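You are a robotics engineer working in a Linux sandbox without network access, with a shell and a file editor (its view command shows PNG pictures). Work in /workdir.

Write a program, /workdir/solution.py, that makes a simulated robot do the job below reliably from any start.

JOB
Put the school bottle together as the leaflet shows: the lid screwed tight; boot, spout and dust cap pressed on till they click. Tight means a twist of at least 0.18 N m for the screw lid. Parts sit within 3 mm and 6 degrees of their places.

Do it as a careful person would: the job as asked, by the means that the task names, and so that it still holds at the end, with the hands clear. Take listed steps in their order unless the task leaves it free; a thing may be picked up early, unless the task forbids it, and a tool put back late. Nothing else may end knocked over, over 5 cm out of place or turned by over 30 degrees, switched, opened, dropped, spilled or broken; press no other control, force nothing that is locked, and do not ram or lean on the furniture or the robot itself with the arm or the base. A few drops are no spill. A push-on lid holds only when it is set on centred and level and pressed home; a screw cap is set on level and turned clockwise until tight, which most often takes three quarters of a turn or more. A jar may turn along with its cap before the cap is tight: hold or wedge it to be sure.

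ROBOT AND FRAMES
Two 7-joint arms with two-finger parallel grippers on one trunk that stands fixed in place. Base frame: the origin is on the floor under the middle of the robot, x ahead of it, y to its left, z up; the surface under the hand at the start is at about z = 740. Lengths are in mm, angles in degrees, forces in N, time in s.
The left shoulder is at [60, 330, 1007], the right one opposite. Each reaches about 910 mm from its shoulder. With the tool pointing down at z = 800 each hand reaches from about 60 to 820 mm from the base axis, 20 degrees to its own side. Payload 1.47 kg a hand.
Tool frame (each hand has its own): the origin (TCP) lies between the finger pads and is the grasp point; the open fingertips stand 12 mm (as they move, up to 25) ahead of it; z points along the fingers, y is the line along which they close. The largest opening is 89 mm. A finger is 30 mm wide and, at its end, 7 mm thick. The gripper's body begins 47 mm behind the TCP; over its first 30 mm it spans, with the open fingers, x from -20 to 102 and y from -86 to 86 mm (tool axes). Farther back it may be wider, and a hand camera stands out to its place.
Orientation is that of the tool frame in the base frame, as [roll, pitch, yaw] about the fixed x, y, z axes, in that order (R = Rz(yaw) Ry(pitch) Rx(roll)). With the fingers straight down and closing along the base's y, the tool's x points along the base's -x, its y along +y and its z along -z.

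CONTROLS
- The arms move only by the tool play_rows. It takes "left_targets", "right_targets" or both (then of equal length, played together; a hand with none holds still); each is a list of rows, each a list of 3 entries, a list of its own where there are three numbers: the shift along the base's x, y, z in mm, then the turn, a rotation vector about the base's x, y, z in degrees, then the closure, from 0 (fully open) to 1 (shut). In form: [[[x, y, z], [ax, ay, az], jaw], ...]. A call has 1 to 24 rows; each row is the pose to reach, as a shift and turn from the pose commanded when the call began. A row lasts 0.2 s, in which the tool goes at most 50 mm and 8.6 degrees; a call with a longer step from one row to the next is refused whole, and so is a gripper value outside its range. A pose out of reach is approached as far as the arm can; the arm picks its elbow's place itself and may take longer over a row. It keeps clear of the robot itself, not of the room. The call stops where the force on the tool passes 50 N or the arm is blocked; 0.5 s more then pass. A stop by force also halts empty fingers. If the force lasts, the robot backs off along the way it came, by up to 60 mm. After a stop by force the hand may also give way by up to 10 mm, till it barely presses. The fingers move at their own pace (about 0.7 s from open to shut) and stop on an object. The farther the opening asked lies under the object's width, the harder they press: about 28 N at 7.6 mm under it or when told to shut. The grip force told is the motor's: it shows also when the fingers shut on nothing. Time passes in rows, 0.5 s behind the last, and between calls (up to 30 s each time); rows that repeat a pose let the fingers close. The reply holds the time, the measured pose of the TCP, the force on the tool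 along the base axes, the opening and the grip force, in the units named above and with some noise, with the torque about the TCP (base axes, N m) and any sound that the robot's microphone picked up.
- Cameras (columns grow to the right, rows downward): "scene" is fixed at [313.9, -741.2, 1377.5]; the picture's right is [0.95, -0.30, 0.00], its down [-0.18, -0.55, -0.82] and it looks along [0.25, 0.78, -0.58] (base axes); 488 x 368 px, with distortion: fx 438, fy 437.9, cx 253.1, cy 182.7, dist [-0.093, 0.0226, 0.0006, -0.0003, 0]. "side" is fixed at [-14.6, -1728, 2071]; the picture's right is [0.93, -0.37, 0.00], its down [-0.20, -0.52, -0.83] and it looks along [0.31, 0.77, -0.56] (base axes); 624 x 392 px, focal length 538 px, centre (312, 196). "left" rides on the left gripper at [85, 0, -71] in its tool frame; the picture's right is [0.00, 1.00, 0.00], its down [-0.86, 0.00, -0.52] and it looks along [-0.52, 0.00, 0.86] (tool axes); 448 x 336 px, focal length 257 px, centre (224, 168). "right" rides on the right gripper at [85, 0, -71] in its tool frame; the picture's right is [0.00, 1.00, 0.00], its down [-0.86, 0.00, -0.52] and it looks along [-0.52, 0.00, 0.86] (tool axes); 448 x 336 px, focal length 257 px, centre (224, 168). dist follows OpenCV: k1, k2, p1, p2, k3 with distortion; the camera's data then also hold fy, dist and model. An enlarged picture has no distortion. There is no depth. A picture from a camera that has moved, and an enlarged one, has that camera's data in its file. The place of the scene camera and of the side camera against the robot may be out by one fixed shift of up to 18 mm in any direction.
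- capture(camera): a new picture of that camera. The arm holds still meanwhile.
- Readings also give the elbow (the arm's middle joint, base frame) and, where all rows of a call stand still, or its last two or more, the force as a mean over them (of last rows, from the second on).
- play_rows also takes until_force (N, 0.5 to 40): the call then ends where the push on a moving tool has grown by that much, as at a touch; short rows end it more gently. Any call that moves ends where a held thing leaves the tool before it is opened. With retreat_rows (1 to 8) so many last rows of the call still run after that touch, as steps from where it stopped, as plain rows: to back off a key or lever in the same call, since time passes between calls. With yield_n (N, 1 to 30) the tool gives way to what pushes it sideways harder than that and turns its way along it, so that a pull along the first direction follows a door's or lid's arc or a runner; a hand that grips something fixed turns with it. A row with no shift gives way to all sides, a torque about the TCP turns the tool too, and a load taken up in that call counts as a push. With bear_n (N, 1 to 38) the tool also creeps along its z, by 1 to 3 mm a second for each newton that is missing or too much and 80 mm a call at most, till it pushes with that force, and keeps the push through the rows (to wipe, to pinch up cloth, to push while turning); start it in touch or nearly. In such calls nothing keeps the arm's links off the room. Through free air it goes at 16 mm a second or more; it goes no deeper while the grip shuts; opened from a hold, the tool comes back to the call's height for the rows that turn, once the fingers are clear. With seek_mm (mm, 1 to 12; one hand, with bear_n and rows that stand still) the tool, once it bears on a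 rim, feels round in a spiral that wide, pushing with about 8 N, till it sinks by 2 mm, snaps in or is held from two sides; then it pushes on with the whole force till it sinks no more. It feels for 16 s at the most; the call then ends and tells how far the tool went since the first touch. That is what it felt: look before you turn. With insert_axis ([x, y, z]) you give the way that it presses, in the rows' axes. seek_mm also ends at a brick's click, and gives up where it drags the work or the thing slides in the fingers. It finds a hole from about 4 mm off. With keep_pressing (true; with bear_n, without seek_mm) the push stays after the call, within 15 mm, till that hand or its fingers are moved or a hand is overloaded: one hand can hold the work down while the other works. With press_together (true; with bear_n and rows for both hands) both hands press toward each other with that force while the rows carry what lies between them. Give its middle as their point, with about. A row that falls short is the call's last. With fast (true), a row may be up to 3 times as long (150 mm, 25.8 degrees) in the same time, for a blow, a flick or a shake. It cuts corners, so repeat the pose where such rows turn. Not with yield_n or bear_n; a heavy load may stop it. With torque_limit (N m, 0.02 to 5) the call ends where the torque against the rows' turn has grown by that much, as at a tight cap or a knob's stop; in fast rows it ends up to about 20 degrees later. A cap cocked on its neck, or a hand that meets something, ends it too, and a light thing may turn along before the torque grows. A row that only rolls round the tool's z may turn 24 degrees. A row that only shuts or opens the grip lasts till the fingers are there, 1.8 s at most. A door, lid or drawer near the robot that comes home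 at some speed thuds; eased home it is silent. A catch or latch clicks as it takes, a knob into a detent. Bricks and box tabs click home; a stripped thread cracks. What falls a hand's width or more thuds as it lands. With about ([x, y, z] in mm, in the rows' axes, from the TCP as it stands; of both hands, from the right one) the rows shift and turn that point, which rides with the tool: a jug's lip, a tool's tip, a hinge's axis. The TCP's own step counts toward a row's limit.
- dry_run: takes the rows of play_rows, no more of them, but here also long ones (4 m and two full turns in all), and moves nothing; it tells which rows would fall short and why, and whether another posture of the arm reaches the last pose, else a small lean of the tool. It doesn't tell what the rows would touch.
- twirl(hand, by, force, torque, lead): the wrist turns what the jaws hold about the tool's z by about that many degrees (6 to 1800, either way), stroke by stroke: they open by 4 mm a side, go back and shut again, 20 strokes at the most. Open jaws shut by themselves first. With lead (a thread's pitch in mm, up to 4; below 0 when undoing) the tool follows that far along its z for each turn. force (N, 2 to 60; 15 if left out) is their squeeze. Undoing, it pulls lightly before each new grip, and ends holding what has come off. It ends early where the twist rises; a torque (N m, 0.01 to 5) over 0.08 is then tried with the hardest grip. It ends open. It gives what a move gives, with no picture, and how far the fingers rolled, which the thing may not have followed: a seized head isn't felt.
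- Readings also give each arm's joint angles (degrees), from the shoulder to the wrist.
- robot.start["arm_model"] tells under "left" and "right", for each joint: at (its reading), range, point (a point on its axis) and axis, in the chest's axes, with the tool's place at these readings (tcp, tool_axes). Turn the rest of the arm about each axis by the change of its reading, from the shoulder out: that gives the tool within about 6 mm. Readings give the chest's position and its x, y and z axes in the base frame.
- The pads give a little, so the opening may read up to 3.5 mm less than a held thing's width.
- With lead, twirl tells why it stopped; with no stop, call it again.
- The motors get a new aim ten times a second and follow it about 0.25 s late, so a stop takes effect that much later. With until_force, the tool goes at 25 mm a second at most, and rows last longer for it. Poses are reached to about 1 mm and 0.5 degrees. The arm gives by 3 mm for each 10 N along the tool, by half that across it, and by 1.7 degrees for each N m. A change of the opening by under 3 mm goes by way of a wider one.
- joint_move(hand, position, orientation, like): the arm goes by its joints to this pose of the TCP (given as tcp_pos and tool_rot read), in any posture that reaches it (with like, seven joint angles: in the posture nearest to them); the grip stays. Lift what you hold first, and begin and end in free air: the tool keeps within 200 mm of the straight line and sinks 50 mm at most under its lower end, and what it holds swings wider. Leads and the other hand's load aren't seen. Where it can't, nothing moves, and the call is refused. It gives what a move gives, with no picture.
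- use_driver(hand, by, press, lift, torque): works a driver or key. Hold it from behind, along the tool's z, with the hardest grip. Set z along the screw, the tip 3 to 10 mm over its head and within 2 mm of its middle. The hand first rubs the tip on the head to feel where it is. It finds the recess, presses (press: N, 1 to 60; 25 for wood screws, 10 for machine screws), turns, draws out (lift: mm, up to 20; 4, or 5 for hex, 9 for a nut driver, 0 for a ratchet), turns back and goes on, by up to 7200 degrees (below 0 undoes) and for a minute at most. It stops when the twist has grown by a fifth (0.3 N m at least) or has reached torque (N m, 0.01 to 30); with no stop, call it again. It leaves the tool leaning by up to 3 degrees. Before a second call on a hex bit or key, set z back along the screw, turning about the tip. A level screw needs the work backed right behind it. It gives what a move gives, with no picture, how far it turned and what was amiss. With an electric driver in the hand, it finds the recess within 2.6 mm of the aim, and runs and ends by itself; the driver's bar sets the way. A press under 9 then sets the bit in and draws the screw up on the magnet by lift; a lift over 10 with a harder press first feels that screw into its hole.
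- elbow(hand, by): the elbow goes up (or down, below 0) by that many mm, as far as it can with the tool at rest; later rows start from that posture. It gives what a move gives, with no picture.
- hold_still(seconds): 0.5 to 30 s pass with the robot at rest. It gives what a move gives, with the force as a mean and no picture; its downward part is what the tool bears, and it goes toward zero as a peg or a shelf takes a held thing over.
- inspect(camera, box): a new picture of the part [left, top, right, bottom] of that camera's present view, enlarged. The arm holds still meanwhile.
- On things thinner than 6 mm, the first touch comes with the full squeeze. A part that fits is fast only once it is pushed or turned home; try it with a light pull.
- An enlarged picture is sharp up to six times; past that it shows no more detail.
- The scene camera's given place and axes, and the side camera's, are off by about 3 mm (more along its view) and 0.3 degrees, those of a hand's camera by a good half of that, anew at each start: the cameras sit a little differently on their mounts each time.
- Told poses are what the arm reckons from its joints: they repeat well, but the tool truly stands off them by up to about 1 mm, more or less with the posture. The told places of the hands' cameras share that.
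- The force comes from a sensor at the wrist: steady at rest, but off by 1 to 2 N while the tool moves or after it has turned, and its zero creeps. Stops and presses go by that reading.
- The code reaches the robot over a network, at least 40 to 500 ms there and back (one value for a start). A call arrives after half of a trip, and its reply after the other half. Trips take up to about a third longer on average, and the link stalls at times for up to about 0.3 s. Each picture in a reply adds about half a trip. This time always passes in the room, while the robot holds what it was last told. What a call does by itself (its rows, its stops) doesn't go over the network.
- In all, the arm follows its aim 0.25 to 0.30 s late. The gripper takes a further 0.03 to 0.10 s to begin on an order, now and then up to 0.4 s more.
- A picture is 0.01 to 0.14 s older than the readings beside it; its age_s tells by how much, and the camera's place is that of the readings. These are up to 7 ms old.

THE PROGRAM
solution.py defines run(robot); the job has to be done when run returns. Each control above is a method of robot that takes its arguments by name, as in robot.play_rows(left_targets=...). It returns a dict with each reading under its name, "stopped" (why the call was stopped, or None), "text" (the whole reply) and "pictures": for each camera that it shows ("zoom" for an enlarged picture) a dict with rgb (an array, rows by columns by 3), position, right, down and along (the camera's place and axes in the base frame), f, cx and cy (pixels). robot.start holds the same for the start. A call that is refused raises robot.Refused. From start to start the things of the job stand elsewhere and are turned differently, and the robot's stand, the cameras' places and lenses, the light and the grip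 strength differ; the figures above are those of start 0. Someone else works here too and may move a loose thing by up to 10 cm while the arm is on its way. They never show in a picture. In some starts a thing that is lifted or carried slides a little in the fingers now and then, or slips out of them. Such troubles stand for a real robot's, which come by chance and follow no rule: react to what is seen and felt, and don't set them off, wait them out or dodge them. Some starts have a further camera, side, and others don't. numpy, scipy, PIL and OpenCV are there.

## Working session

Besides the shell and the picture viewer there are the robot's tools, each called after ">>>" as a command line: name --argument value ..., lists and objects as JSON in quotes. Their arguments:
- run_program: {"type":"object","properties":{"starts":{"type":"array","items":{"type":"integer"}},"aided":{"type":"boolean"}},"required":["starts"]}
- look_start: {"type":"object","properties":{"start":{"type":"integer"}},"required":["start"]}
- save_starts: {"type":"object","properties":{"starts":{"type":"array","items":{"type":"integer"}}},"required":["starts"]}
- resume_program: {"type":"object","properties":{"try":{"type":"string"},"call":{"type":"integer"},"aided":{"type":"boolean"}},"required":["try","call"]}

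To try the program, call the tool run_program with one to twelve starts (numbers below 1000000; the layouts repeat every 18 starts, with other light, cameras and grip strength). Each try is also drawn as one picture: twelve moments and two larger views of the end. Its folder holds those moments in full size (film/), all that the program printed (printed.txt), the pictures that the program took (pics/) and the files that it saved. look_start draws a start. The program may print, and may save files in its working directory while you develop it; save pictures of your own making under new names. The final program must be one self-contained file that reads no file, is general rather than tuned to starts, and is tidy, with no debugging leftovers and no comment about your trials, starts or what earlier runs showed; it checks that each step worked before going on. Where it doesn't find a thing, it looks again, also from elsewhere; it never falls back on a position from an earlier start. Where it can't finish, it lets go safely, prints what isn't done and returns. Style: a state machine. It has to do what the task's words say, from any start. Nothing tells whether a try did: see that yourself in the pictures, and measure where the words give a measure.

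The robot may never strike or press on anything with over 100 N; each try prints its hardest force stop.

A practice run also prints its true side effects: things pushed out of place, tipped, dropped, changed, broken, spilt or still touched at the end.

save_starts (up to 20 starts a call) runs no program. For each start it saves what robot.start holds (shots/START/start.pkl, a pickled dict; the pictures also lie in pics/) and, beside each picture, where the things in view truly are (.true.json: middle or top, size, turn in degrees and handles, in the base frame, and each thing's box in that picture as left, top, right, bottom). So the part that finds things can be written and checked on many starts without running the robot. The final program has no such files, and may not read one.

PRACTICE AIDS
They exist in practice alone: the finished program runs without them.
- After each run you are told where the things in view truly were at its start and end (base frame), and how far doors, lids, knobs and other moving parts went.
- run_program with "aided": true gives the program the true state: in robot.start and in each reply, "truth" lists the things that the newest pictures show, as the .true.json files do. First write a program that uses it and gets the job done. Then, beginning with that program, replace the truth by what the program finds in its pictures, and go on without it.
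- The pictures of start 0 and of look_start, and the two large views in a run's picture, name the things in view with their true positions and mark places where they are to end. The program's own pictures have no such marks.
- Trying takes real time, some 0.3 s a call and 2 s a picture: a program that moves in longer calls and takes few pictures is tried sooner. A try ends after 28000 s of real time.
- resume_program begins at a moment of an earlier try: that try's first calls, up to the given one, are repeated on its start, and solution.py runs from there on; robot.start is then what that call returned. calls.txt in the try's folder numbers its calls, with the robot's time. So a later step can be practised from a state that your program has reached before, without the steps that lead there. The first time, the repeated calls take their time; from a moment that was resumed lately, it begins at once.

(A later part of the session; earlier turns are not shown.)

```bash
cd /workdir; cat src/00_head.py src/10_parts.py src/60_plan.py
```

```text
"""Puts the school bottle together: boot, carry ring, straw, sealing ring, lid, spout, dust cap.

Lengths are in mm, angles in degrees, forces in N and torques in N m, all in the base frame
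unless a name says otherwise. Every part is a solid of revolution with a colour of its own;
its pose is the middle of its lower end and the direction of its axis.
"""
import itertools
import re
from contextlib import suppress
from dataclasses import dataclass, replace
from enum import Enum, auto
from functools import cached_property

import cv2
import numpy as np
from scipy import ndimage
from scipy.spatial import KDTree
from scipy.spatial.transform import Rotation

TABLE_Z = 740.0
UP = np.array([0.0, 0.0, 1.0])
TOOL_DOWN = np.diag([1.0, -1.0, -1.0])


# ---------------------------------------------------------------- geometry

def unit(v):
    v = np.asarray(v, float)
    return v / np.maximum(np.linalg.norm(v, axis=-1, keepdims=True), 1e-9)


def length(v):
    return np.linalg.norm(v, axis=-1)


def dot(a, b):
    return np.sum(a * b, axis=-1)


def rejected(v, direction):
    """The part of v that is at right angles to a unit direction."""
    return v - dot(v, direction)[..., None] * direction


def turned(rotvec):
    return Rotation.from_rotvec(np.array(rotvec, float), degrees=True).as_matrix()


def rotvec_of(matrix):
    return Rotation.from_matrix(matrix).as_rotvec(degrees=True)


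def angle_between(a, b):
    return np.degrees(np.arccos(np.clip(dot(unit(a), unit(b)), -1, 1)))


def swing(a, b):
    """The shortest rotation vector that takes direction a to direction b."""
    return unit(np.cross(a, b)) * angle_between(a, b)[..., None]


def bearing(angle):
    """The level unit vector(s) at that angle from the base's x."""
    angle = np.radians(angle)
    return np.stack([np.cos(angle), np.sin(angle), np.zeros_like(angle)], axis=-1)


def heading(v):
    return np.degrees(np.arctan2(v[..., 1], v[..., 0]))


def wrap(angle):
    return (angle + 180) % 360 - 180


def at_height(point, z):
    return np.array([point[0], point[1], z], float)


def across(axis):
    """Two unit vectors at right angles to the axis and to each other."""
    first = unit(np.cross(axis, np.eye(3)[np.argmin(np.abs(axis))]))
    return first, np.cross(axis, first)


@dataclass(frozen=True)
class Pose:
    foot: np.ndarray
    axis: np.ndarray
    loop: np.ndarray = None  # the carry ring's loop points this way

    def point(self, height):
        return self.foot + np.multiply.outer(height, self.axis)

    def moved(self, rotation, shift):
        loop = None if self.loop is None else rotation @ self.loop
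        return Pose(rotation @ self.foot + shift, rotation @ self.axis, loop)

    def shifted(self, shift):
        return replace(self, foot=self.foot + shift)

    @property
    def tilt(self):
        return angle_between(self.axis, UP)


# ---------------------------------------------------------------- the parts

@dataclass(frozen=True)
class Colour:
    """A ray in the plane of log(red / green), log(blue / green), from the table's own tint."""
    hue: float
    spread: float
    strength: float
    or_dark: bool = False


NAVY = Colour(100, 26, 0.40)
PURPLE = Colour(50, 22, 0.40)
RED = Colour(-15, 20, 0.72)
ORANGE = Colour(-51, 15, 0.85)
YELLOW = Colour(-77, 15, 0.70)
GREEN = Colour(-111, 20, 0.65)
SKY = Colour(162, 28, 0.36)
WHITE = Colour(-45, 60, 0.13)
HOLLOW = replace(YELLOW, or_dark=True)


@dataclass(frozen=True)
class Shape:
    """Convex pieces on one axis, each a list of (radius, height) circles."""
    name: str
    colour: Colour
    pieces: tuple
    bare: tuple = ()  # pieces of another colour
    bore: float = 0.0  # radius of a hole that one sees through
    rests: tuple = ((0, 0),)  # how it may be found: the tilt of its axis, and how far above the table

    @cached_property
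    def profile(self):
        return np.vstack(self.pieces + self.bare)

    @property
    def radius(self):
        return self.profile[:, 0].max()

    @property
    def height(self):
        return self.profile[:, 1].max()

    @property
    def middle(self):
        return (self.profile[:, 1].min() + self.height) / 2

    @property
    def span(self):
        """Radius of a ball round its middle that holds it."""
        return length(self.profile - [0, self.middle]).max()

    def lowest(self, pose):
        return np.min(pose.point(self.profile[:, 1])[:, 2] - self.profile[:, 0] * length(pose.axis[:2]))

    def resting(self, spot, axis, raised=0.0):
        """Its pose with the middle over a spot, on the table or that far above it."""
        pose = Pose(spot - self.middle * axis, axis)
        return pose.shifted(UP * (TABLE_Z + raised - self.lowest(pose)))


def drum(radius, low, high):
    return (radius, low), (radius, high)


WAVE_HEIGHTS = np.arange(28, 52)  # of the print on the bottle
ON_PEG = 17.4  # the drying stand holds the two rings this far above the table


def tilts(*angles):
    return tuple((angle, 0) for angle in angles)


BOOT = Shape("boot", NAVY, (((31.5, 0), (32.1, 0.8), (32.1, 25.7)),), rests=tilts(0, 90))
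BOTTLE = Shape("bottle", YELLOW, (((26.4, 0), (28, 2), (28, 120.6), (26.8, 121.6)),),
               bare=(drum(20, 121.6, 145.5),), rests=tilts(0, 90))
RING = Shape("carry ring", RED, (drum(26.95, 0, 8.1),), bore=21.5, rests=((0, ON_PEG), (0, 0)))
STRAW = Shape("straw", SKY, (drum(4, 0, 122), ((14.4, 122), (16.8, 125), (16.8, 129)), drum(20.15, 129, 132.1),
                             ((5.9, 132.1), (5.9, 148.7), (4.6, 150.1))), rests=tilts(83))
SEAL = Shape("sealing ring", ORANGE, (drum(19, 0, 4.5),), bore=7.0, rests=((0, ON_PEG), (0, 0)))
LID = Shape("lid", GREEN, (drum(25.95, 0, 25), drum(20.5, 25, 31), ((10, 31), (10, 40), (9, 41))),
            rests=tilts(0, 90, 141, 180))
SPOUT = Shape("spout", WHITE, (drum(14.2, 0, 13), ((14.1, 13), (5.5, 18)), ((5.5, 18), (5, 30), (4, 31.1))),
              rests=tilts(0, 90, 118, 180))
CAP = Shape("dust cap", PURPLE, (((25, 0), (24.9, 42.5), (24, 44.4), (20.2, 47.6)),), rests=tilts(0, 90, 180))

MOUTH = Shape("bottle's mouth", HOLLOW, (((17.4, 145.3),),))
FLANGE = Shape("straw's flange", SKY, STRAW.pieces[2:])
BODY = replace(BOTTLE, name="bottle's body", pieces=(((28, 20.7),) + BOTTLE.pieces[0][2:],))
SEEN_FROM_ABOVE = {BOTTLE: MOUTH, STRAW: FLANGE}  # what shows of these parts once they are in the stack
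SEEN_FROM_ASIDE = {BOTTLE: BODY, STRAW: FLANGE}


@dataclass(frozen=True)
class Step:
    """One picture of the leaflet."""
    part: Shape
    width: float  # of the part where it is gripped
    grip_low: float  # the fingers reach down to this height on the part
    pitches: tuple  # angles between fingers and axis, the best first; above 0 the camera is on the foot's side
    seat: float  # height of its foot above the table once it is set on
    onto: Shape = None  # the part of the stack that it is lined up with
    push: float = 1.5  # the most that it is pressed with
    clicks: bool = False

    @property
    def opening(self):
        return self.width + FINGER_ROOM


FINGER_ROOM = 17.0  # the fingers open this much wider than a part
FIRM_PUSH = 30.0
ANY_PITCH = (0,) + tuple(sign * angle for angle in (4, 8, 13, 18, 30, 45, 60, 75, 90, 120) for sign in (-1, 1))
STEPS = (
    Step(BOOT, 64, 5, ANY_PITCH, 0),
    Step(BOTTLE, 56, 98, ANY_PITCH, 5, BOOT, push=12, clicks=True),
    Step(RING, 54, -0.2, (0,), 126.8, BOTTLE),
    Step(STRAW, 11.8, 134.2, (83, 90, 72, 60), 21.5, BOTTLE),
    Step(SEAL, 38, -3, (0,), 153.8, STRAW),
    Step(LID, 52, 6, ANY_PITCH, 143, SEAL, push=4.5),
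    Step(SPOUT, 28.4, 2.5, ANY_PITCH, 168.7, LID, push=FIRM_PUSH, clicks=True),
    Step(CAP, 50, 16, ANY_PITCH, 162.7, LID, push=FIRM_PUSH, clicks=True),
)
STEP_OF = {step.part: step for step in STEPS}
STRAW_BY_TUBE = tuple(replace(STEP_OF[STRAW], width=8, grip_low=low) for low in (84, 50, 16))
LID_TIGHT_SEAT = 136.8
THREAD_PITCH = 4.0
TIGHTENING_TORQUE, PROOF_TORQUE = 0.40, 0.26


# ---------------------------------------------------------------- choosing poses

@dataclass(frozen=True)
class Choice:
    cost: float
    arm: Arm
    tool: Tool


def best_of(choices, what):
    best = min(choices, key=lambda choice: choice.cost)
    if best.cost >= IMPOSSIBLE:
        raise NoRoom(f"no hand finds room or reach {what}")
    return best


def total_cost(choices):
    return sum(choice.cost for choice in choices)


def cheapest(scene, arm, tools, costs, opening, obstacles, standoff=0.0, twist=None):
    """Of some poses, the one that best joins its own cost, an easy posture and room on the way in."""
    wanted = arm.twist if twist is None else twist
    costs = costs + strain(arm.shoulder, tools) + 0.2 * strain(arm.shoulder, tools.backed(standoff))
    costs = costs + np.abs(posture(arm.shoulder, tools)[2] - wanted) * (0.002 if twist is None else 0.1)
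    order, best = np.argsort(costs), Choice(IMPOSSIBLE, arm, tools[0])
    for batch in np.array_split(order, len(order) // 12 + 1):
        if costs[batch[0]] >= best.cost:
            break
        gap = np.min([scene.clearance(tools[batch].backed(back), hand_boxes(opening), obstacles)
                      for back in np.arange(0, standoff + 1, 35)], axis=0)
        total = costs[batch] + 2 * shortfall(gap, 28, 3)
        if total.min() < best.cost:
            best = Choice(total.min(), arm, tools[batch[np.argmin(total)]])
    return best


YAWS = turned(np.outer(np.arange(0, 360, 10), UP))
NEW_GRIP_COST = 40.0  # of putting a part down and taking it anew


def grips_around(pose, width, low, pitch):
    """Tool poses all round a part's axis, with the fingers closing across it and reaching down to a height on it."""
    spokes = circles([(1, 0)], Pose(np.zeros(3), pose.axis), 36)[0]
    sin, cos = np.sin(np.radians(pitch)), np.cos(np.radians(pitch))
    x, z = cos * spokes - sin * pose.axis, -cos * pose.axis - sin * spokes
    between_pads = pose.point(low + 10 * max(cos, 0) + 15 * abs(sin))
    return Tool(between_pads - (fingertip(width) - 10) * z, np.stack([x, np.cross(z, x), z], axis=-1))


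def kept_off_table(tools, opening, most):
    """The poses, raised by up to that much where the fingertips would reach below the table."""
    tips = tools.outward(corners(hand_boxes(opening)[:2]).reshape(-1, 3))
    return tools.shifted(np.outer(np.clip(TABLE_Z - tips[..., 2].min(axis=1), 0, most), UP))


def placings(shape, in_hand, pose):
    """Tool poses that have the held part at a pose, turned all round the vertical through its middle."""
    tool, middle = Tool(np.zeros(3), TOOL_DOWN).holding(in_hand, pose), pose.point(shape.middle)
    return Tool(middle + YAWS @ (tool.position - middle), YAWS @ tool.rotation)


def choose_placing(scene, arm, step, in_hand, start):
    """How to hold the part on its seat; the camera had best be on the side away from where it starts."""
    tools = placings(step.part, in_hand, scene.seated(step.seat))
    costs = strain(arm.shoulder, tools.shifted(UP * (scene.stack_top + 20 - TABLE_Z - step.seat)))
    costs = costs + 0.5 * (1 - tools.x @ unit(rejected(scene.site - start, UP)))
    costs = costs + 2 * (1 + arm.sign * tools.z[:, 1]) * length(tools.z[:, :2])  # a level hand comes from its own side
    if in_hand.loop is not None:
        costs = costs + np.abs(tools.rotation @ in_hand.loop)[:, 1]  # and must not meet the loop there
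    return cheapest(scene, arm, tools, costs, step.opening, scene.obstacles(step.part, *scene.fitted))


def choose_resting(scene, arm, spot):
    """How to put the held part down on a spot: upright if the hand can, else on its side."""
    part, choices = arm.held, []
    for (tilt, _), sign in itertools.product(part.rests, (-1, 1)):
        tools = placings(part, arm.in_hand, part.resting(spot, turned([0, sign * tilt, 0]) @ UP))
        tools = kept_off_table(tools, arm.opening, 10)
        choices.append(cheapest(scene, arm, tools, tilt / 3, STEP_OF[part].opening, scene.obstacles(), STANDOFF))
    return best_of(choices, f"to put the {part.name} down")


def choose_grip(scene, arms, step, *ignored):
    """The hand and grip that do best at picking the part up and at setting it on; the first hand is preferred."""
    pose, choices = scene.loose[step.part], [Choice(IMPOSSIBLE, None, None)]
    obstacles = scene.obstacles(step.part, *ignored)
    if pose.loop is not None:
        obstacles = np.vstack([obstacles, clouds(step.part, pose)[-1]])
    shallower = min(0.4 * (step.part.height - step.grip_low), 5)
    for higher, pitch, arm in itertools.product((0, shallower), step.pitches, arms):
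        cost = 8 * np.log1p(((pitch - step.pitches[0]) / (40 if step.part is STRAW else 20)) ** 2)
        cost += 0.7 * arms.index(arm) + 25 * (higher > 0)
        if cost < min(choice.cost for choice in choices):
            tools = kept_off_table(grips_around(pose, step.width, step.grip_low + higher, pitch), step.width, 4)
            costs = cost + 8 * tools.rotation[:, 2, 1] ** 2  # the fingers had best close along a level line
            grip = cheapest(scene, arm, tools, costs, step.opening, obstacles, STANDOFF)
            placing = choose_placing(scene, arm, step, grip.tool.relative(pose), pose.foot)
            choices.append(replace(grip, cost=grip.cost + min(placing.cost, NEW_GRIP_COST)))
    return best_of(choices, f"for the {step.part.name}")


def choose_errand(scene, arms, step):
    """What to lay aside so that a hand gets at a hemmed-in part: the straw by its tube, or a part in the way."""
    def can_grip(*arguments):
        with suppress(NoRoom):
            return choose_grip(scene, arms, *arguments)

    if step.part not in scene.loose or can_grip(step):
        return None
    for other_grip in STRAW_BY_TUBE:
        if step.part is STRAW and can_grip(other_grip):
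            return other_grip
    point = scene.loose[step.part].point(step.grip_low)
    movable = sorted((shape for shape in scene.loose if shape is not step.part and can_grip(STEP_OF[shape])),
                     key=lambda shape: length(surface(shape, scene.loose[shape]) - point).min())
    return next((STEP_OF[shape] for count, shape in enumerate(movable, 1) if can_grip(step, *movable[:count])), None)


def side_grips(scene):
    """Grips on the standing bottle, with the camera below, that leave its top free."""
    return [grips_around(scene.fitted[BOTTLE], STEP_OF[BOTTLE].width, low, pitch)
            for pitch, low in ((65, 60), (65, 68), (70, 72))]


def off_own_side(arm, tools):
    return angle_between(rejected(tools.z, UP), bearing(-70 * arm.sign))


def choose_turning(scene, arm):
    step = STEP_OF[LID]
    tools = grips_around(scene.fitted[LID], step.width, step.grip_low, 0)
    return cheapest(scene, arm, tools, 0.0, step.opening, scene.obstacles(*scene.fitted), twist=60)


def choose_hold(scene, arms):
    """The hand and grip that steady the bottle while the other hand turns the lid."""
    choices = []
    for (arm, other), tools in itertools.product(itertools.permutations(arms), side_grips(scene)):
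        costs = shortfall(-off_own_side(arm, tools), -15, -62) + choose_turning(scene, other).cost
        choices.append(cheapest(scene, arm, tools, costs, FULL_OPENING, scene.obstacles(BOTTLE), 1.5 * STANDOFF))
    return best_of(choices, "to steady the bottle")


def choose_slide(scene, arms, shift):
    """The hand and grip that move the whole stack by a level shift."""
    others = scene.obstacles(*scene.fitted)
    passed = np.vstack([scene.obstacles(BOTTLE)] + [others - share * shift for share in (0.33, 0.67, 1)])
    choices = []
    for arm, tools in itertools.product(arms, side_grips(scene)):
        costs = off_own_side(arm, tools) / 30 + strain(arm.shoulder, tools.shifted(shift))
        choices.append(cheapest(scene, arm, tools, costs, FULL_OPENING, passed, 1.5 * STANDOFF))
    return best_of(choices, "to move the bottle")


def reach_at(arm, spots):
    """What the arm has to spare with its tool upright over a whole stack on these spots."""
    return posture(arm.shoulder, Tool(spots + 260 * UP, TOOL_DOWN))[0]


def downward_rotations(arm, point):
    """Rotations of a tool over a point, at all yaws, upright or leaning outward; and the lean of each."""
    leans, yaws = np.mgrid[0:31:10, :len(YAWS)].reshape(2, -1)
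    return turned(np.outer(leans, np.cross(bearing(heading(point - arm.shoulder)), UP))) @ YAWS[yaws] @ TOOL_DOWN, leans


def choose_vantage(scene, arm, point, distance, aside, twist=None):
    """A pose from which the camera has the point that far ahead of the TCP and aside toward itself, or farther."""
    rotations, leans = downward_rotations(arm, point)
    index, extras = np.mgrid[:len(leans), 0:151:30].reshape(2, -1)
    tools = Tool(point - aside * rotations[..., 0], rotations)[index].backed((distance + extras)[:, None])
    costs = (leans[index] / 10) ** 2 + extras / 30
    return cheapest(scene, arm, tools, costs, arm.opening, scene.obstacles(), twist=twist)


def shove_of(tool):
    """The level stroke with which the flat of the shut fingers pushes."""
    return 65 * unit(rejected(tool.rotation[..., 1], UP))


def choose_shove(scene, arm, step):
    """Where the shut fingers go down behind a part, so as to push it toward open table, in a way not yet tried."""
    pose = scene.loose[step.part]
    target, points = pose.point(step.grip_low), surface(step.part, pose)
    rotations, leans = downward_rotations(arm, target)
    tools = Tool(at_height(target, min(target[2], TABLE_Z + 13)), rotations).backed(fingertip(0))
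    ways = unit(shove_of(tools))
    in_line = np.abs(np.cross(ways, UP) @ (target - points).T) < 18
    behind = np.max(in_line * (ways @ (target - points).T), axis=1, keepdims=True) + 18
    tools = kept_off_table(tools.shifted(-behind * ways), 0, 10)
    rooms = np.array([scene.room(target + share * shove_of(tools), step.part) for share in (0, 0.3, 0.6, 0.9, 2)])
    gaps = scene.clearance(tools.shifted(shove_of(tools)), hand_boxes(0), scene.obstacles(step.part))
    costs = (leans / 20) ** 2 + (200 - rooms.mean(axis=0) + behind[:, 0]) / 3 + shortfall(gaps, 28, 3)
    costs += sum(40 * (angle_between(ways, stroke) < 25) for stroke in scene.shoves)
    costs += IMPOSSIBLE * np.any(rooms[:-1] < rooms[0] - 3, axis=0)
    return cheapest(scene, arm, tools, costs, 0, scene.obstacles(), STANDOFF)


def choose_site(scene, arms, part):
    """Where to stand a part: well inside the table, in reach of both hands, and leaving them room at the others."""
    spots = MAP[24:80:2, 56:130:2].reshape(-1, 3)
    costs = np.full(len(spots), 3.0)
    if part in scene.loose and scene.loose[part].tilt < 2:
        spots, costs = np.vstack([spots, at_height(scene.loose[part].foot, TABLE_Z)]), np.append(costs, 0)
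    footprint = part.span if part is STRAW else 35
    margins = scene.table_margin(spots) - footprint
    costs += shortfall(margins, 85, 3) + 9 * IMPOSSIBLE * (margins < 0) + (spots[:, 1] / 200) ** 2
    costs += sum(shortfall(reach_at(arm, spots), 70, 12) for arm in arms)
    obstacles = KDTree(scene.obstacles(part, *(scene.fitted if part is BOOT else ()))[:, :2])
    gaps = obstacles.query(spots[:, :2])[0] - footprint
    costs += shortfall(gaps, 35, 5) + 9 * IMPOSSIBLE * (gaps < 0)
    for shape, pose in {**scene.loose, **dict(list(scene.fitted.items())[:1])}.items():
        if shape is not part:
            room = 150 if shape is STRAW else 130
            costs += shortfall(length(spots[:, :2] - pose.point(STEP_OF[shape].grip_low)[:2]), room, room - 42)
    if part in scene.fitted:  # the stack goes there just above the table, so the way has to be free
        gaps = obstacles.query(np.linspace(scene.site, spots, 16)[..., :2])[0]
        costs += length(spots - scene.site) / 60 + 9 * IMPOSSIBLE * np.any(gaps < np.minimum(gaps[0], 42), axis=0)
    return spots[np.argmin(costs)]
```

```bash
cd /workdir; sed -n 1,330p src/70_job.py
```

```text
# ---------------------------------------------------------------- the job

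class State(Enum):
    SURVEY = auto()
    CALIBRATE = auto()
    PLAN = auto()
    APPROACH = auto()
    GRASP = auto()
    CARRY = auto()
    SET_ON = auto()
    CHECK = auto()
    PRESS = auto()
    STEADY = auto()
    SCREW = auto()
    PUT_DOWN = auto()
    RECOVER = auto()
    RESCUE = auto()
    FIND_STACK = auto()
    MAKE_ROOM = auto()
    MOVE_STACK = auto()
    SHOVE = auto()
    GIVE_UP = auto()
    LET_GO = auto()
    FINISH = auto()
    END = auto()


WAY_OUT = {State.GIVE_UP: State.LET_GO, State.LET_GO: State.FINISH, State.FINISH: State.END}

# Where the hands look from: x, y, and the heading of the tool's x, which the camera looks away from.
STATIONS = (("left", 520, 230, 90), ("right", 520, -270, -90), ("right", 420, -140, -150), ("right", 600, -150, -40),
            ("right", 520, -230, 90), ("right", 480, -480, 90), ("left", 420, 110, 150), ("left", 600, 150, 40),
            ("left", 520, 190, -90), ("left", 480, 440, -90))
STATION_HEIGHT = 1100.0
SNAG_PUSH = 7.0  # a part that needs more than this on the way to its place has jammed
MOST_JAMS = 3  # with one grip
MOST_ATTEMPTS = 24  # plans, recoveries and searches at one step


class Job:
    def __init__(self, robot):
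        self.link = Link(robot)
        self.arms = {side: Arm(self.link, side) for side in ("left", "right")}
        self.arm = self.arms["left"]  # the arm at work
        self.holder = None  # the arm that steadies the bottle
        self.scene = Scene()
        self.errand = None  # a step whose part is only to be laid aside
        self.grip = None  # where the tool takes the part
        self.placing = None  # where the tool is when the part sits
        self.pressed = False  # whether the part has been pushed with the fingertips
        self.lid_tight = False
        self.finished = 0  # steps that are done and checked
        self.attempts = [0] * len(STEPS)
        self.jams = 0

    def run(self):
        state = State.SURVEY
        while state is not State.END:
            if state in (State.PLAN, State.RECOVER, State.FIND_STACK):
                self.attempts[self.finished] += 1
                state = state if self.attempts[self.finished] <= MOST_ATTEMPTS else State.GIVE_UP
            try:
                state = getattr(self, state.name.lower())()
            except Setback as setback:
                print(f"{state.name}: {setback}")
                cramped = isinstance(setback, NoRoom) and state in (State.PLAN, State.STEADY)
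                state = WAY_OUT.get(state, State.MAKE_ROOM if cramped else State.RECOVER)
        missing = ", ".join(step.part.name for step in STEPS[self.finished:])
        print(f"Not done: {missing}." if missing else "The bottle is put together.")

    @property
    def step(self):
        return self.errand or STEPS[self.finished]

    # ------------------------------------------------------------ finding the parts

    def survey(self):
        """Looks over the table from one place after another until all loose parts are found."""
        scene, part, missing = self.scene, self.step.part, [step.part for step in STEPS[self.finished:]]
        for number, (side, x, y, yaw) in enumerate(STATIONS):
            if number >= 2 and not missing:
                break
            arm = self.take_turn(self.arms[side])
            arm.open(FULL_OPENING)
            arm.travel(arm.eased(Tool(np.array([x, y, STATION_HEIGHT]), turned(yaw * UP) @ TOOL_DOWN)), scene.ceiling)
            view = arm.look()
            scene.note_table(view)
            fits = {shape: self.spot(view, shape, shape.rests, 70 if number < 4 else 400) for shape in missing}
            if any(self.attempts) and fits.get(part) and fits[part].quality < SURE_FIT:
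                fits[part] = self.examine(part, fits[part])
            for shape, fit in fits.items():
                if fit and fit.quality > GOOD_FIT:
                    scene.note_part(shape, fit.pose)
                    missing.remove(shape)
        for shape in missing:
            scene.loose.pop(shape, None)
        if part in missing:
            self.attempts[self.finished] += MOST_ATTEMPTS // 2
            raise Setback(f"the {part.name} is nowhere to be seen")
        return State.PLAN if all(arm.calibrated for arm in self.arms.values()) else State.CALIBRATE

    def spot(self, view, shape, rests, beyond_edge=70):
        """The best fit, in an enlarged picture, of a part that is somewhere in a wide view."""
        def allowed(spot):
            return length((spot - view.position)[:2]) < 520 and self.scene.could_be_at(shape, spot, beyond_edge)

        fits = []
        for poses in guesses(view, shape, rests, allowed)[:3]:
            enlarged = self.arm.look_at(shape, poses[0], margin=20)
            fits.append(best_fit(refit([enlarged], shape, pose, height_doubt=0.3) for pose in poses))
            if fits[-1].quality > GOOD_FIT:
                return fits[-1]
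        return best_fit(fits) if fits else None

    def examine(self, shape, doubtful):
        """Measures a part from two sides, however it lies."""
        point = doubtful.pose.point(shape.middle)
        tour = min(([choose_vantage(self.scene, arm, point, 60 + shape.span, 0, twist) for twist in (-60, 60)]
                    for arm in self.arms.values()), key=total_cost)
        if total_cost(tour) >= IMPOSSIBLE:
            return doubtful
        views = self.look_around(tour, shape, doubtful.pose, margin=30)
        on_ends = [shape.resting(point, turned([tilt, 0, 0]) @ UP, raised)
                   for tilt, raised in shape.rests if tilt % 180 == 0]
        resting = best_fit(refit(views, shape, pose) for pose in [doubtful.pose] + on_ends)
        askew = fit_askew(views, shape, point, 90 if shape.bore else 180)
        return resting if resting.quality > askew.quality - 0.12 else askew

    def look_around(self, tour, shape, pose, margin=10):
        arm, views = self.take_turn(tour[0].arm), []
        for choice in tour:
            self.go(best_of([choice], f"to look at the {shape.name}").tool)
            views.append(arm.look_at(shape, pose, margin))
        return views

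    def look_at(self, shape, pose, **options):
        view = self.arm.look_at(shape, pose, **options)
        if shape is RING:  # the bottle's neck may hide its far side
            view.hidden |= view.hull_mask(clouds(BOTTLE, self.scene.fitted[BOTTLE])[-1:])
        return view

    def measure(self, shape, expected, doubt=8.0, least=GOOD_FIT):
        fit = refit([self.arm.look_at(shape, expected)], shape, expected, doubt)
        if fit.quality < least:
            raise Setback(f"the {shape.name} is not seen where it was")
        return fit.pose

    def calibrate(self):
        for arm in (self.arm, self.other(self.arm)):
            if not arm.calibrated:
                self.take_turn(arm)
                arm.mount, arm.calibrated = self.measure_mount(), True
        return State.SURVEY

    def measure_mount(self):
        """How the camera sits on the hand, from views of one part from all sides."""
        arm, scene = self.arm, self.scene
        first = 115 if arm.twist > 0 else -115
        stances = ((170, 40, first), (80, 10, first), (80, 10, 0), (80, 10, -first), (215, -20, -first))
        tours = [(shape, [choose_vantage(scene, arm, pose.point(shape.middle), *stance) for stance in stances])
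                 for shape, pose in scene.loose.items() if shape in (BOOT, SEAL, LID, CAP) and pose.tilt < 2]
        tours.sort(key=lambda pair: total_cost(pair[1]))
        shape, tour = tours[self.attempts[0] // 2 % len(tours)]
        views = self.look_around(tour, shape, scene.loose[shape])

        def remount(values):
            for view in views:
                view.remount(values[6:])

        spreads = (8, 8, 0.3, 0.05, 0.05, 0.05) + (2, 2, 3, 0.2, 0.2, 0.3)
        fit = fit_outline(views, shape, loosened(scene.loose[shape], 0), spreads, prepare=remount)
        if fit.quality < GOOD_FIT:
            raise Setback(f"the views of the {shape.name} do not agree")
        return fit.values[6:]

    # ------------------------------------------------------------ picking a part up

    def plan(self):
        scene, part = self.scene, self.step.part
        if part in scene.fitted:
            return State.STEADY
        if part not in scene.loose or not all(arm.calibrated for arm in self.arms.values()):
            return State.SURVEY
        if part is BOOT:
            scene.site = choose_site(scene, self.arms.values(), BOOT)
            if length((scene.site - scene.loose[BOOT].foot)[:2]) < 3:
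                del scene.loose[BOOT]
                scene.fitted[BOOT] = scene.seated(0)
                return self.advance()
        if all(reach_at(arm, scene.site) < 12 for arm in self.arms.values()):
            raise NoRoom("the stack stands too far away")
        choice = choose_grip(scene, [self.arm, self.other(self.arm)], self.step)
        self.take_turn(choice.arm)
        self.grip = choice.tool
        return State.APPROACH

    def approach(self):
        """Lines up over the part and measures it from there."""
        self.arm.open(self.step.opening)
        self.arm.travel(self.arm.eased(self.grip.backed(STANDOFF)), self.scene.ceiling)
        return State.GRASP if self.aim_grip(doubt=8) else State.PLAN

    def aim_grip(self, doubt, **options):
        """Moves the planned grip to where the part is now seen; false if that is too far for the plan to hold."""
        part, old = self.step.part, self.grip
        expected = self.scene.loose[part]
        view = self.look_at(part, expected, **options)
        fit = refit([view], part, expected, doubt)
        if fit.quality < SURE_FIT and part.lowest(expected) < TABLE_Z + 30:
            others = guesses(view, part, part.rests, lambda spot: length(spot - expected.point(part.middle)) < 40)
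            fit = best_fit([fit] + [refit([view], part, pose) for poses in others[:1] for pose in poses])
        if fit.quality < (FAIR_FIT if part is BOTTLE else GOOD_FIT):
            raise Setback(f"the {part.name} is not seen where it was")
        self.scene.note_part(part, fit.pose)
        self.grip = old.holding(old.relative(expected), fit.pose)
        return length(self.grip.position - old.position) < 8 and angle_between(expected.axis, fit.pose.axis) < 15

    def grasp(self):
        arm, step, scene, part = self.arm, self.step, self.scene, self.step.part
        near = self.grip.shifted(2.5 * (scene.loose[part].axis + UP))
        arm.move(near.backed(STANDOFF - 12))
        arm.move(near, stride=5, until_force=8)
        if not self.aim_grip(doubt=3, at_load=True):
            raise Setback(f"the {part.name} is not between the fingers")
        arm.move(self.grip)
        arm.settle(self.grip)
        arm.open(0)
        if not arm.grips(step.width):
            raise Setback(f"the fingers stopped at {arm.opening:.0f} mm, which is not the {part.name}'s width")
        seen = arm.tool.relative(scene.loose.pop(part))
        arm.held, arm.in_hand = part, replace(seen, foot=seen.foot * [1, 0, 1], axis=unit(seen.axis * [1, 0, 1]))
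        arm.held_width, self.jams, self.link.clicked = arm.opening, 0, False
        if self.pressed and self.holds_fast():
            self.link.clicked = True
            arm.release(step.opening, STANDOFF)
            return State.CHECK
        self.pressed = False
        arm.move(arm.aim.shifted(26 * UP), stride=6)
        return State.CARRY

    # ------------------------------------------------------------ fitting it

    def carry(self):
        """Brings the part beside the top of the stack, and measures the stack from there."""
        arm, step, scene = self.arm, self.step, self.scene
        choice = choose_placing(scene, arm, step, arm.in_hand, arm.tool.position)
        blocks_view = step.part is BOTTLE and arm.in_hand.axis[0] < -0.35
        if self.errand or blocks_view or choice.cost >= NEW_GRIP_COST:
            return State.PUT_DOWN
        self.placing = choice.tool
        if step.onto:
            if angle_between(self.placing.z, -UP) < 25:
                aside = 66 if step.part is BOTTLE else 50
                beside = self.over_stack().shifted(-aside * unit(rejected(self.placing.x, UP)))
            else:
                beside = self.vantage(110 - min(step.part.span, 35), 45)
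            arm.follow(scene.low_route(arm, arm.eased(beside)))
            mark = SEEN_FROM_ABOVE.get(step.onto, step.onto)
            fit = refit([arm.look_at(mark, scene.fitted[step.onto])], mark, scene.fitted[step.onto])
            if fit.quality < GOOD_FIT:
                return State.FIND_STACK
            scene.move_site(fit.pose.point(mark.middle))
        return State.SET_ON

    def set_on(self):
        arm, step, scene = self.arm, self.step, self.scene
        arm.follow(scene.low_route(arm, self.over_stack()))
        self.measure_load()
        arm.move(self.over_stack(6), stride=4, until_force=8)
        arm.settle(self.over_stack(6))
        gap = self.lower(self.placing, step.push)
        if not self.link.clicked and gap > (4 if step.clicks else 9):
            raise Setback(f"the {step.part.name} stops {gap:.0f} mm above its place")
        arm.release(step.opening, STANDOFF)
        return State.CHECK

    def over_stack(self, gap=22):
        """The tool's pose that has the part's foot that far above the stack."""
        self.placing = self.placing.holding(self.arm.in_hand, self.scene.seated(self.step.seat))
        return self.placing.shifted(UP * (self.scene.stack_top + gap - TABLE_Z - self.step.seat))

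    def measure_load(self):
        """Follows a part that has slid or turned between the pads."""
        arm, part, pivot = self.arm, self.step.part, self.step.grip_low + 5
        view = arm.look_at(part, arm.load, at_load=True)
        tool, expected = arm.tool, arm.load
        spreads = (4, 0.5, 4, 3 if part.height < 10 else 0.5, 4, 0.5)
        starts = [loosened(expected, pivot, tool.rotation)(np.array([0, 0, 0, 0, angle, 0]))
                  for angle in np.unique(np.linspace(0, arm.droop, 8))]
        fit = max((fit_outline([view], part, loosened(start, pivot, tool.rotation), spreads) for start in starts),
                  key=lambda fit: fit.quality - 0.02 * abs(fit.values[4]))
        slid = np.abs((fit.pose.point(pivot) - expected.point(pivot)) @ tool.rotation)
        swung = angle_between(fit.pose.axis, expected.axis) > (1.5 if part.height > 100 else 5)
        if fit.quality > FAIR_FIT and (slid[0] > 1.2 or slid[2] > 1.8 or swung):
            arm.in_hand = tool.relative(fit.pose)

    def lower(self, goal, push, overshoot=8):
        """Goes down in small steps until the load is felt to sit or heard to click; tells how far above the goal."""
        arm = self.arm
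        start, unloaded = arm.tool.position[2], arm.push
        for _ in range(90):
            gap, felt = arm.tool.position[2] - goal.position[2], arm.push - unloaded
            limit = np.select([gap > 3.5 + push / 12, gap > -4], [SNAG_PUSH, push], min(push, SNAG_PUSH))
            if self.link.clicked or felt > limit:
                return gap
            if gap < -overshoot:
                break
            entering = arm.tool.position[2] > start - 14
            arm.nudge(goal, lowering=2.0 if entering else np.clip(gap - 14, 1.5, 15))
        raise Setback(f"nothing is felt under the {self.step.part.name}")

    def press(self):
        """Pushes with the fingertips on a part that stands in its place but has not clicked."""
        arm, scene, part = self.arm, self.scene, self.step.part
        opening = 30 if part is BOTTLE else 0
        tools = grips_around(Pose(scene.loose[part].foot, UP), opening, part.height, 0)
        touch = cheapest(scene, arm, tools, 0.0, opening, scene.obstacles(part, *scene.fitted)).tool
        self.go(touch.backed(40))
        arm.open(opening)
        arm.move(touch.backed(6), stride=10)
        self.pressed = True
        del scene.loose[part]
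        self.lower(touch, FIRM_PUSH)
        arm.move(arm.tool)
        arm.move(arm.aim.backed(40), stride=10)
        arm.open(self.step.opening)
        return State.CHECK

    def holds_fast(self):
        """A light pull on the gripped part: if it is fast, the one under it is seen to come along."""
```

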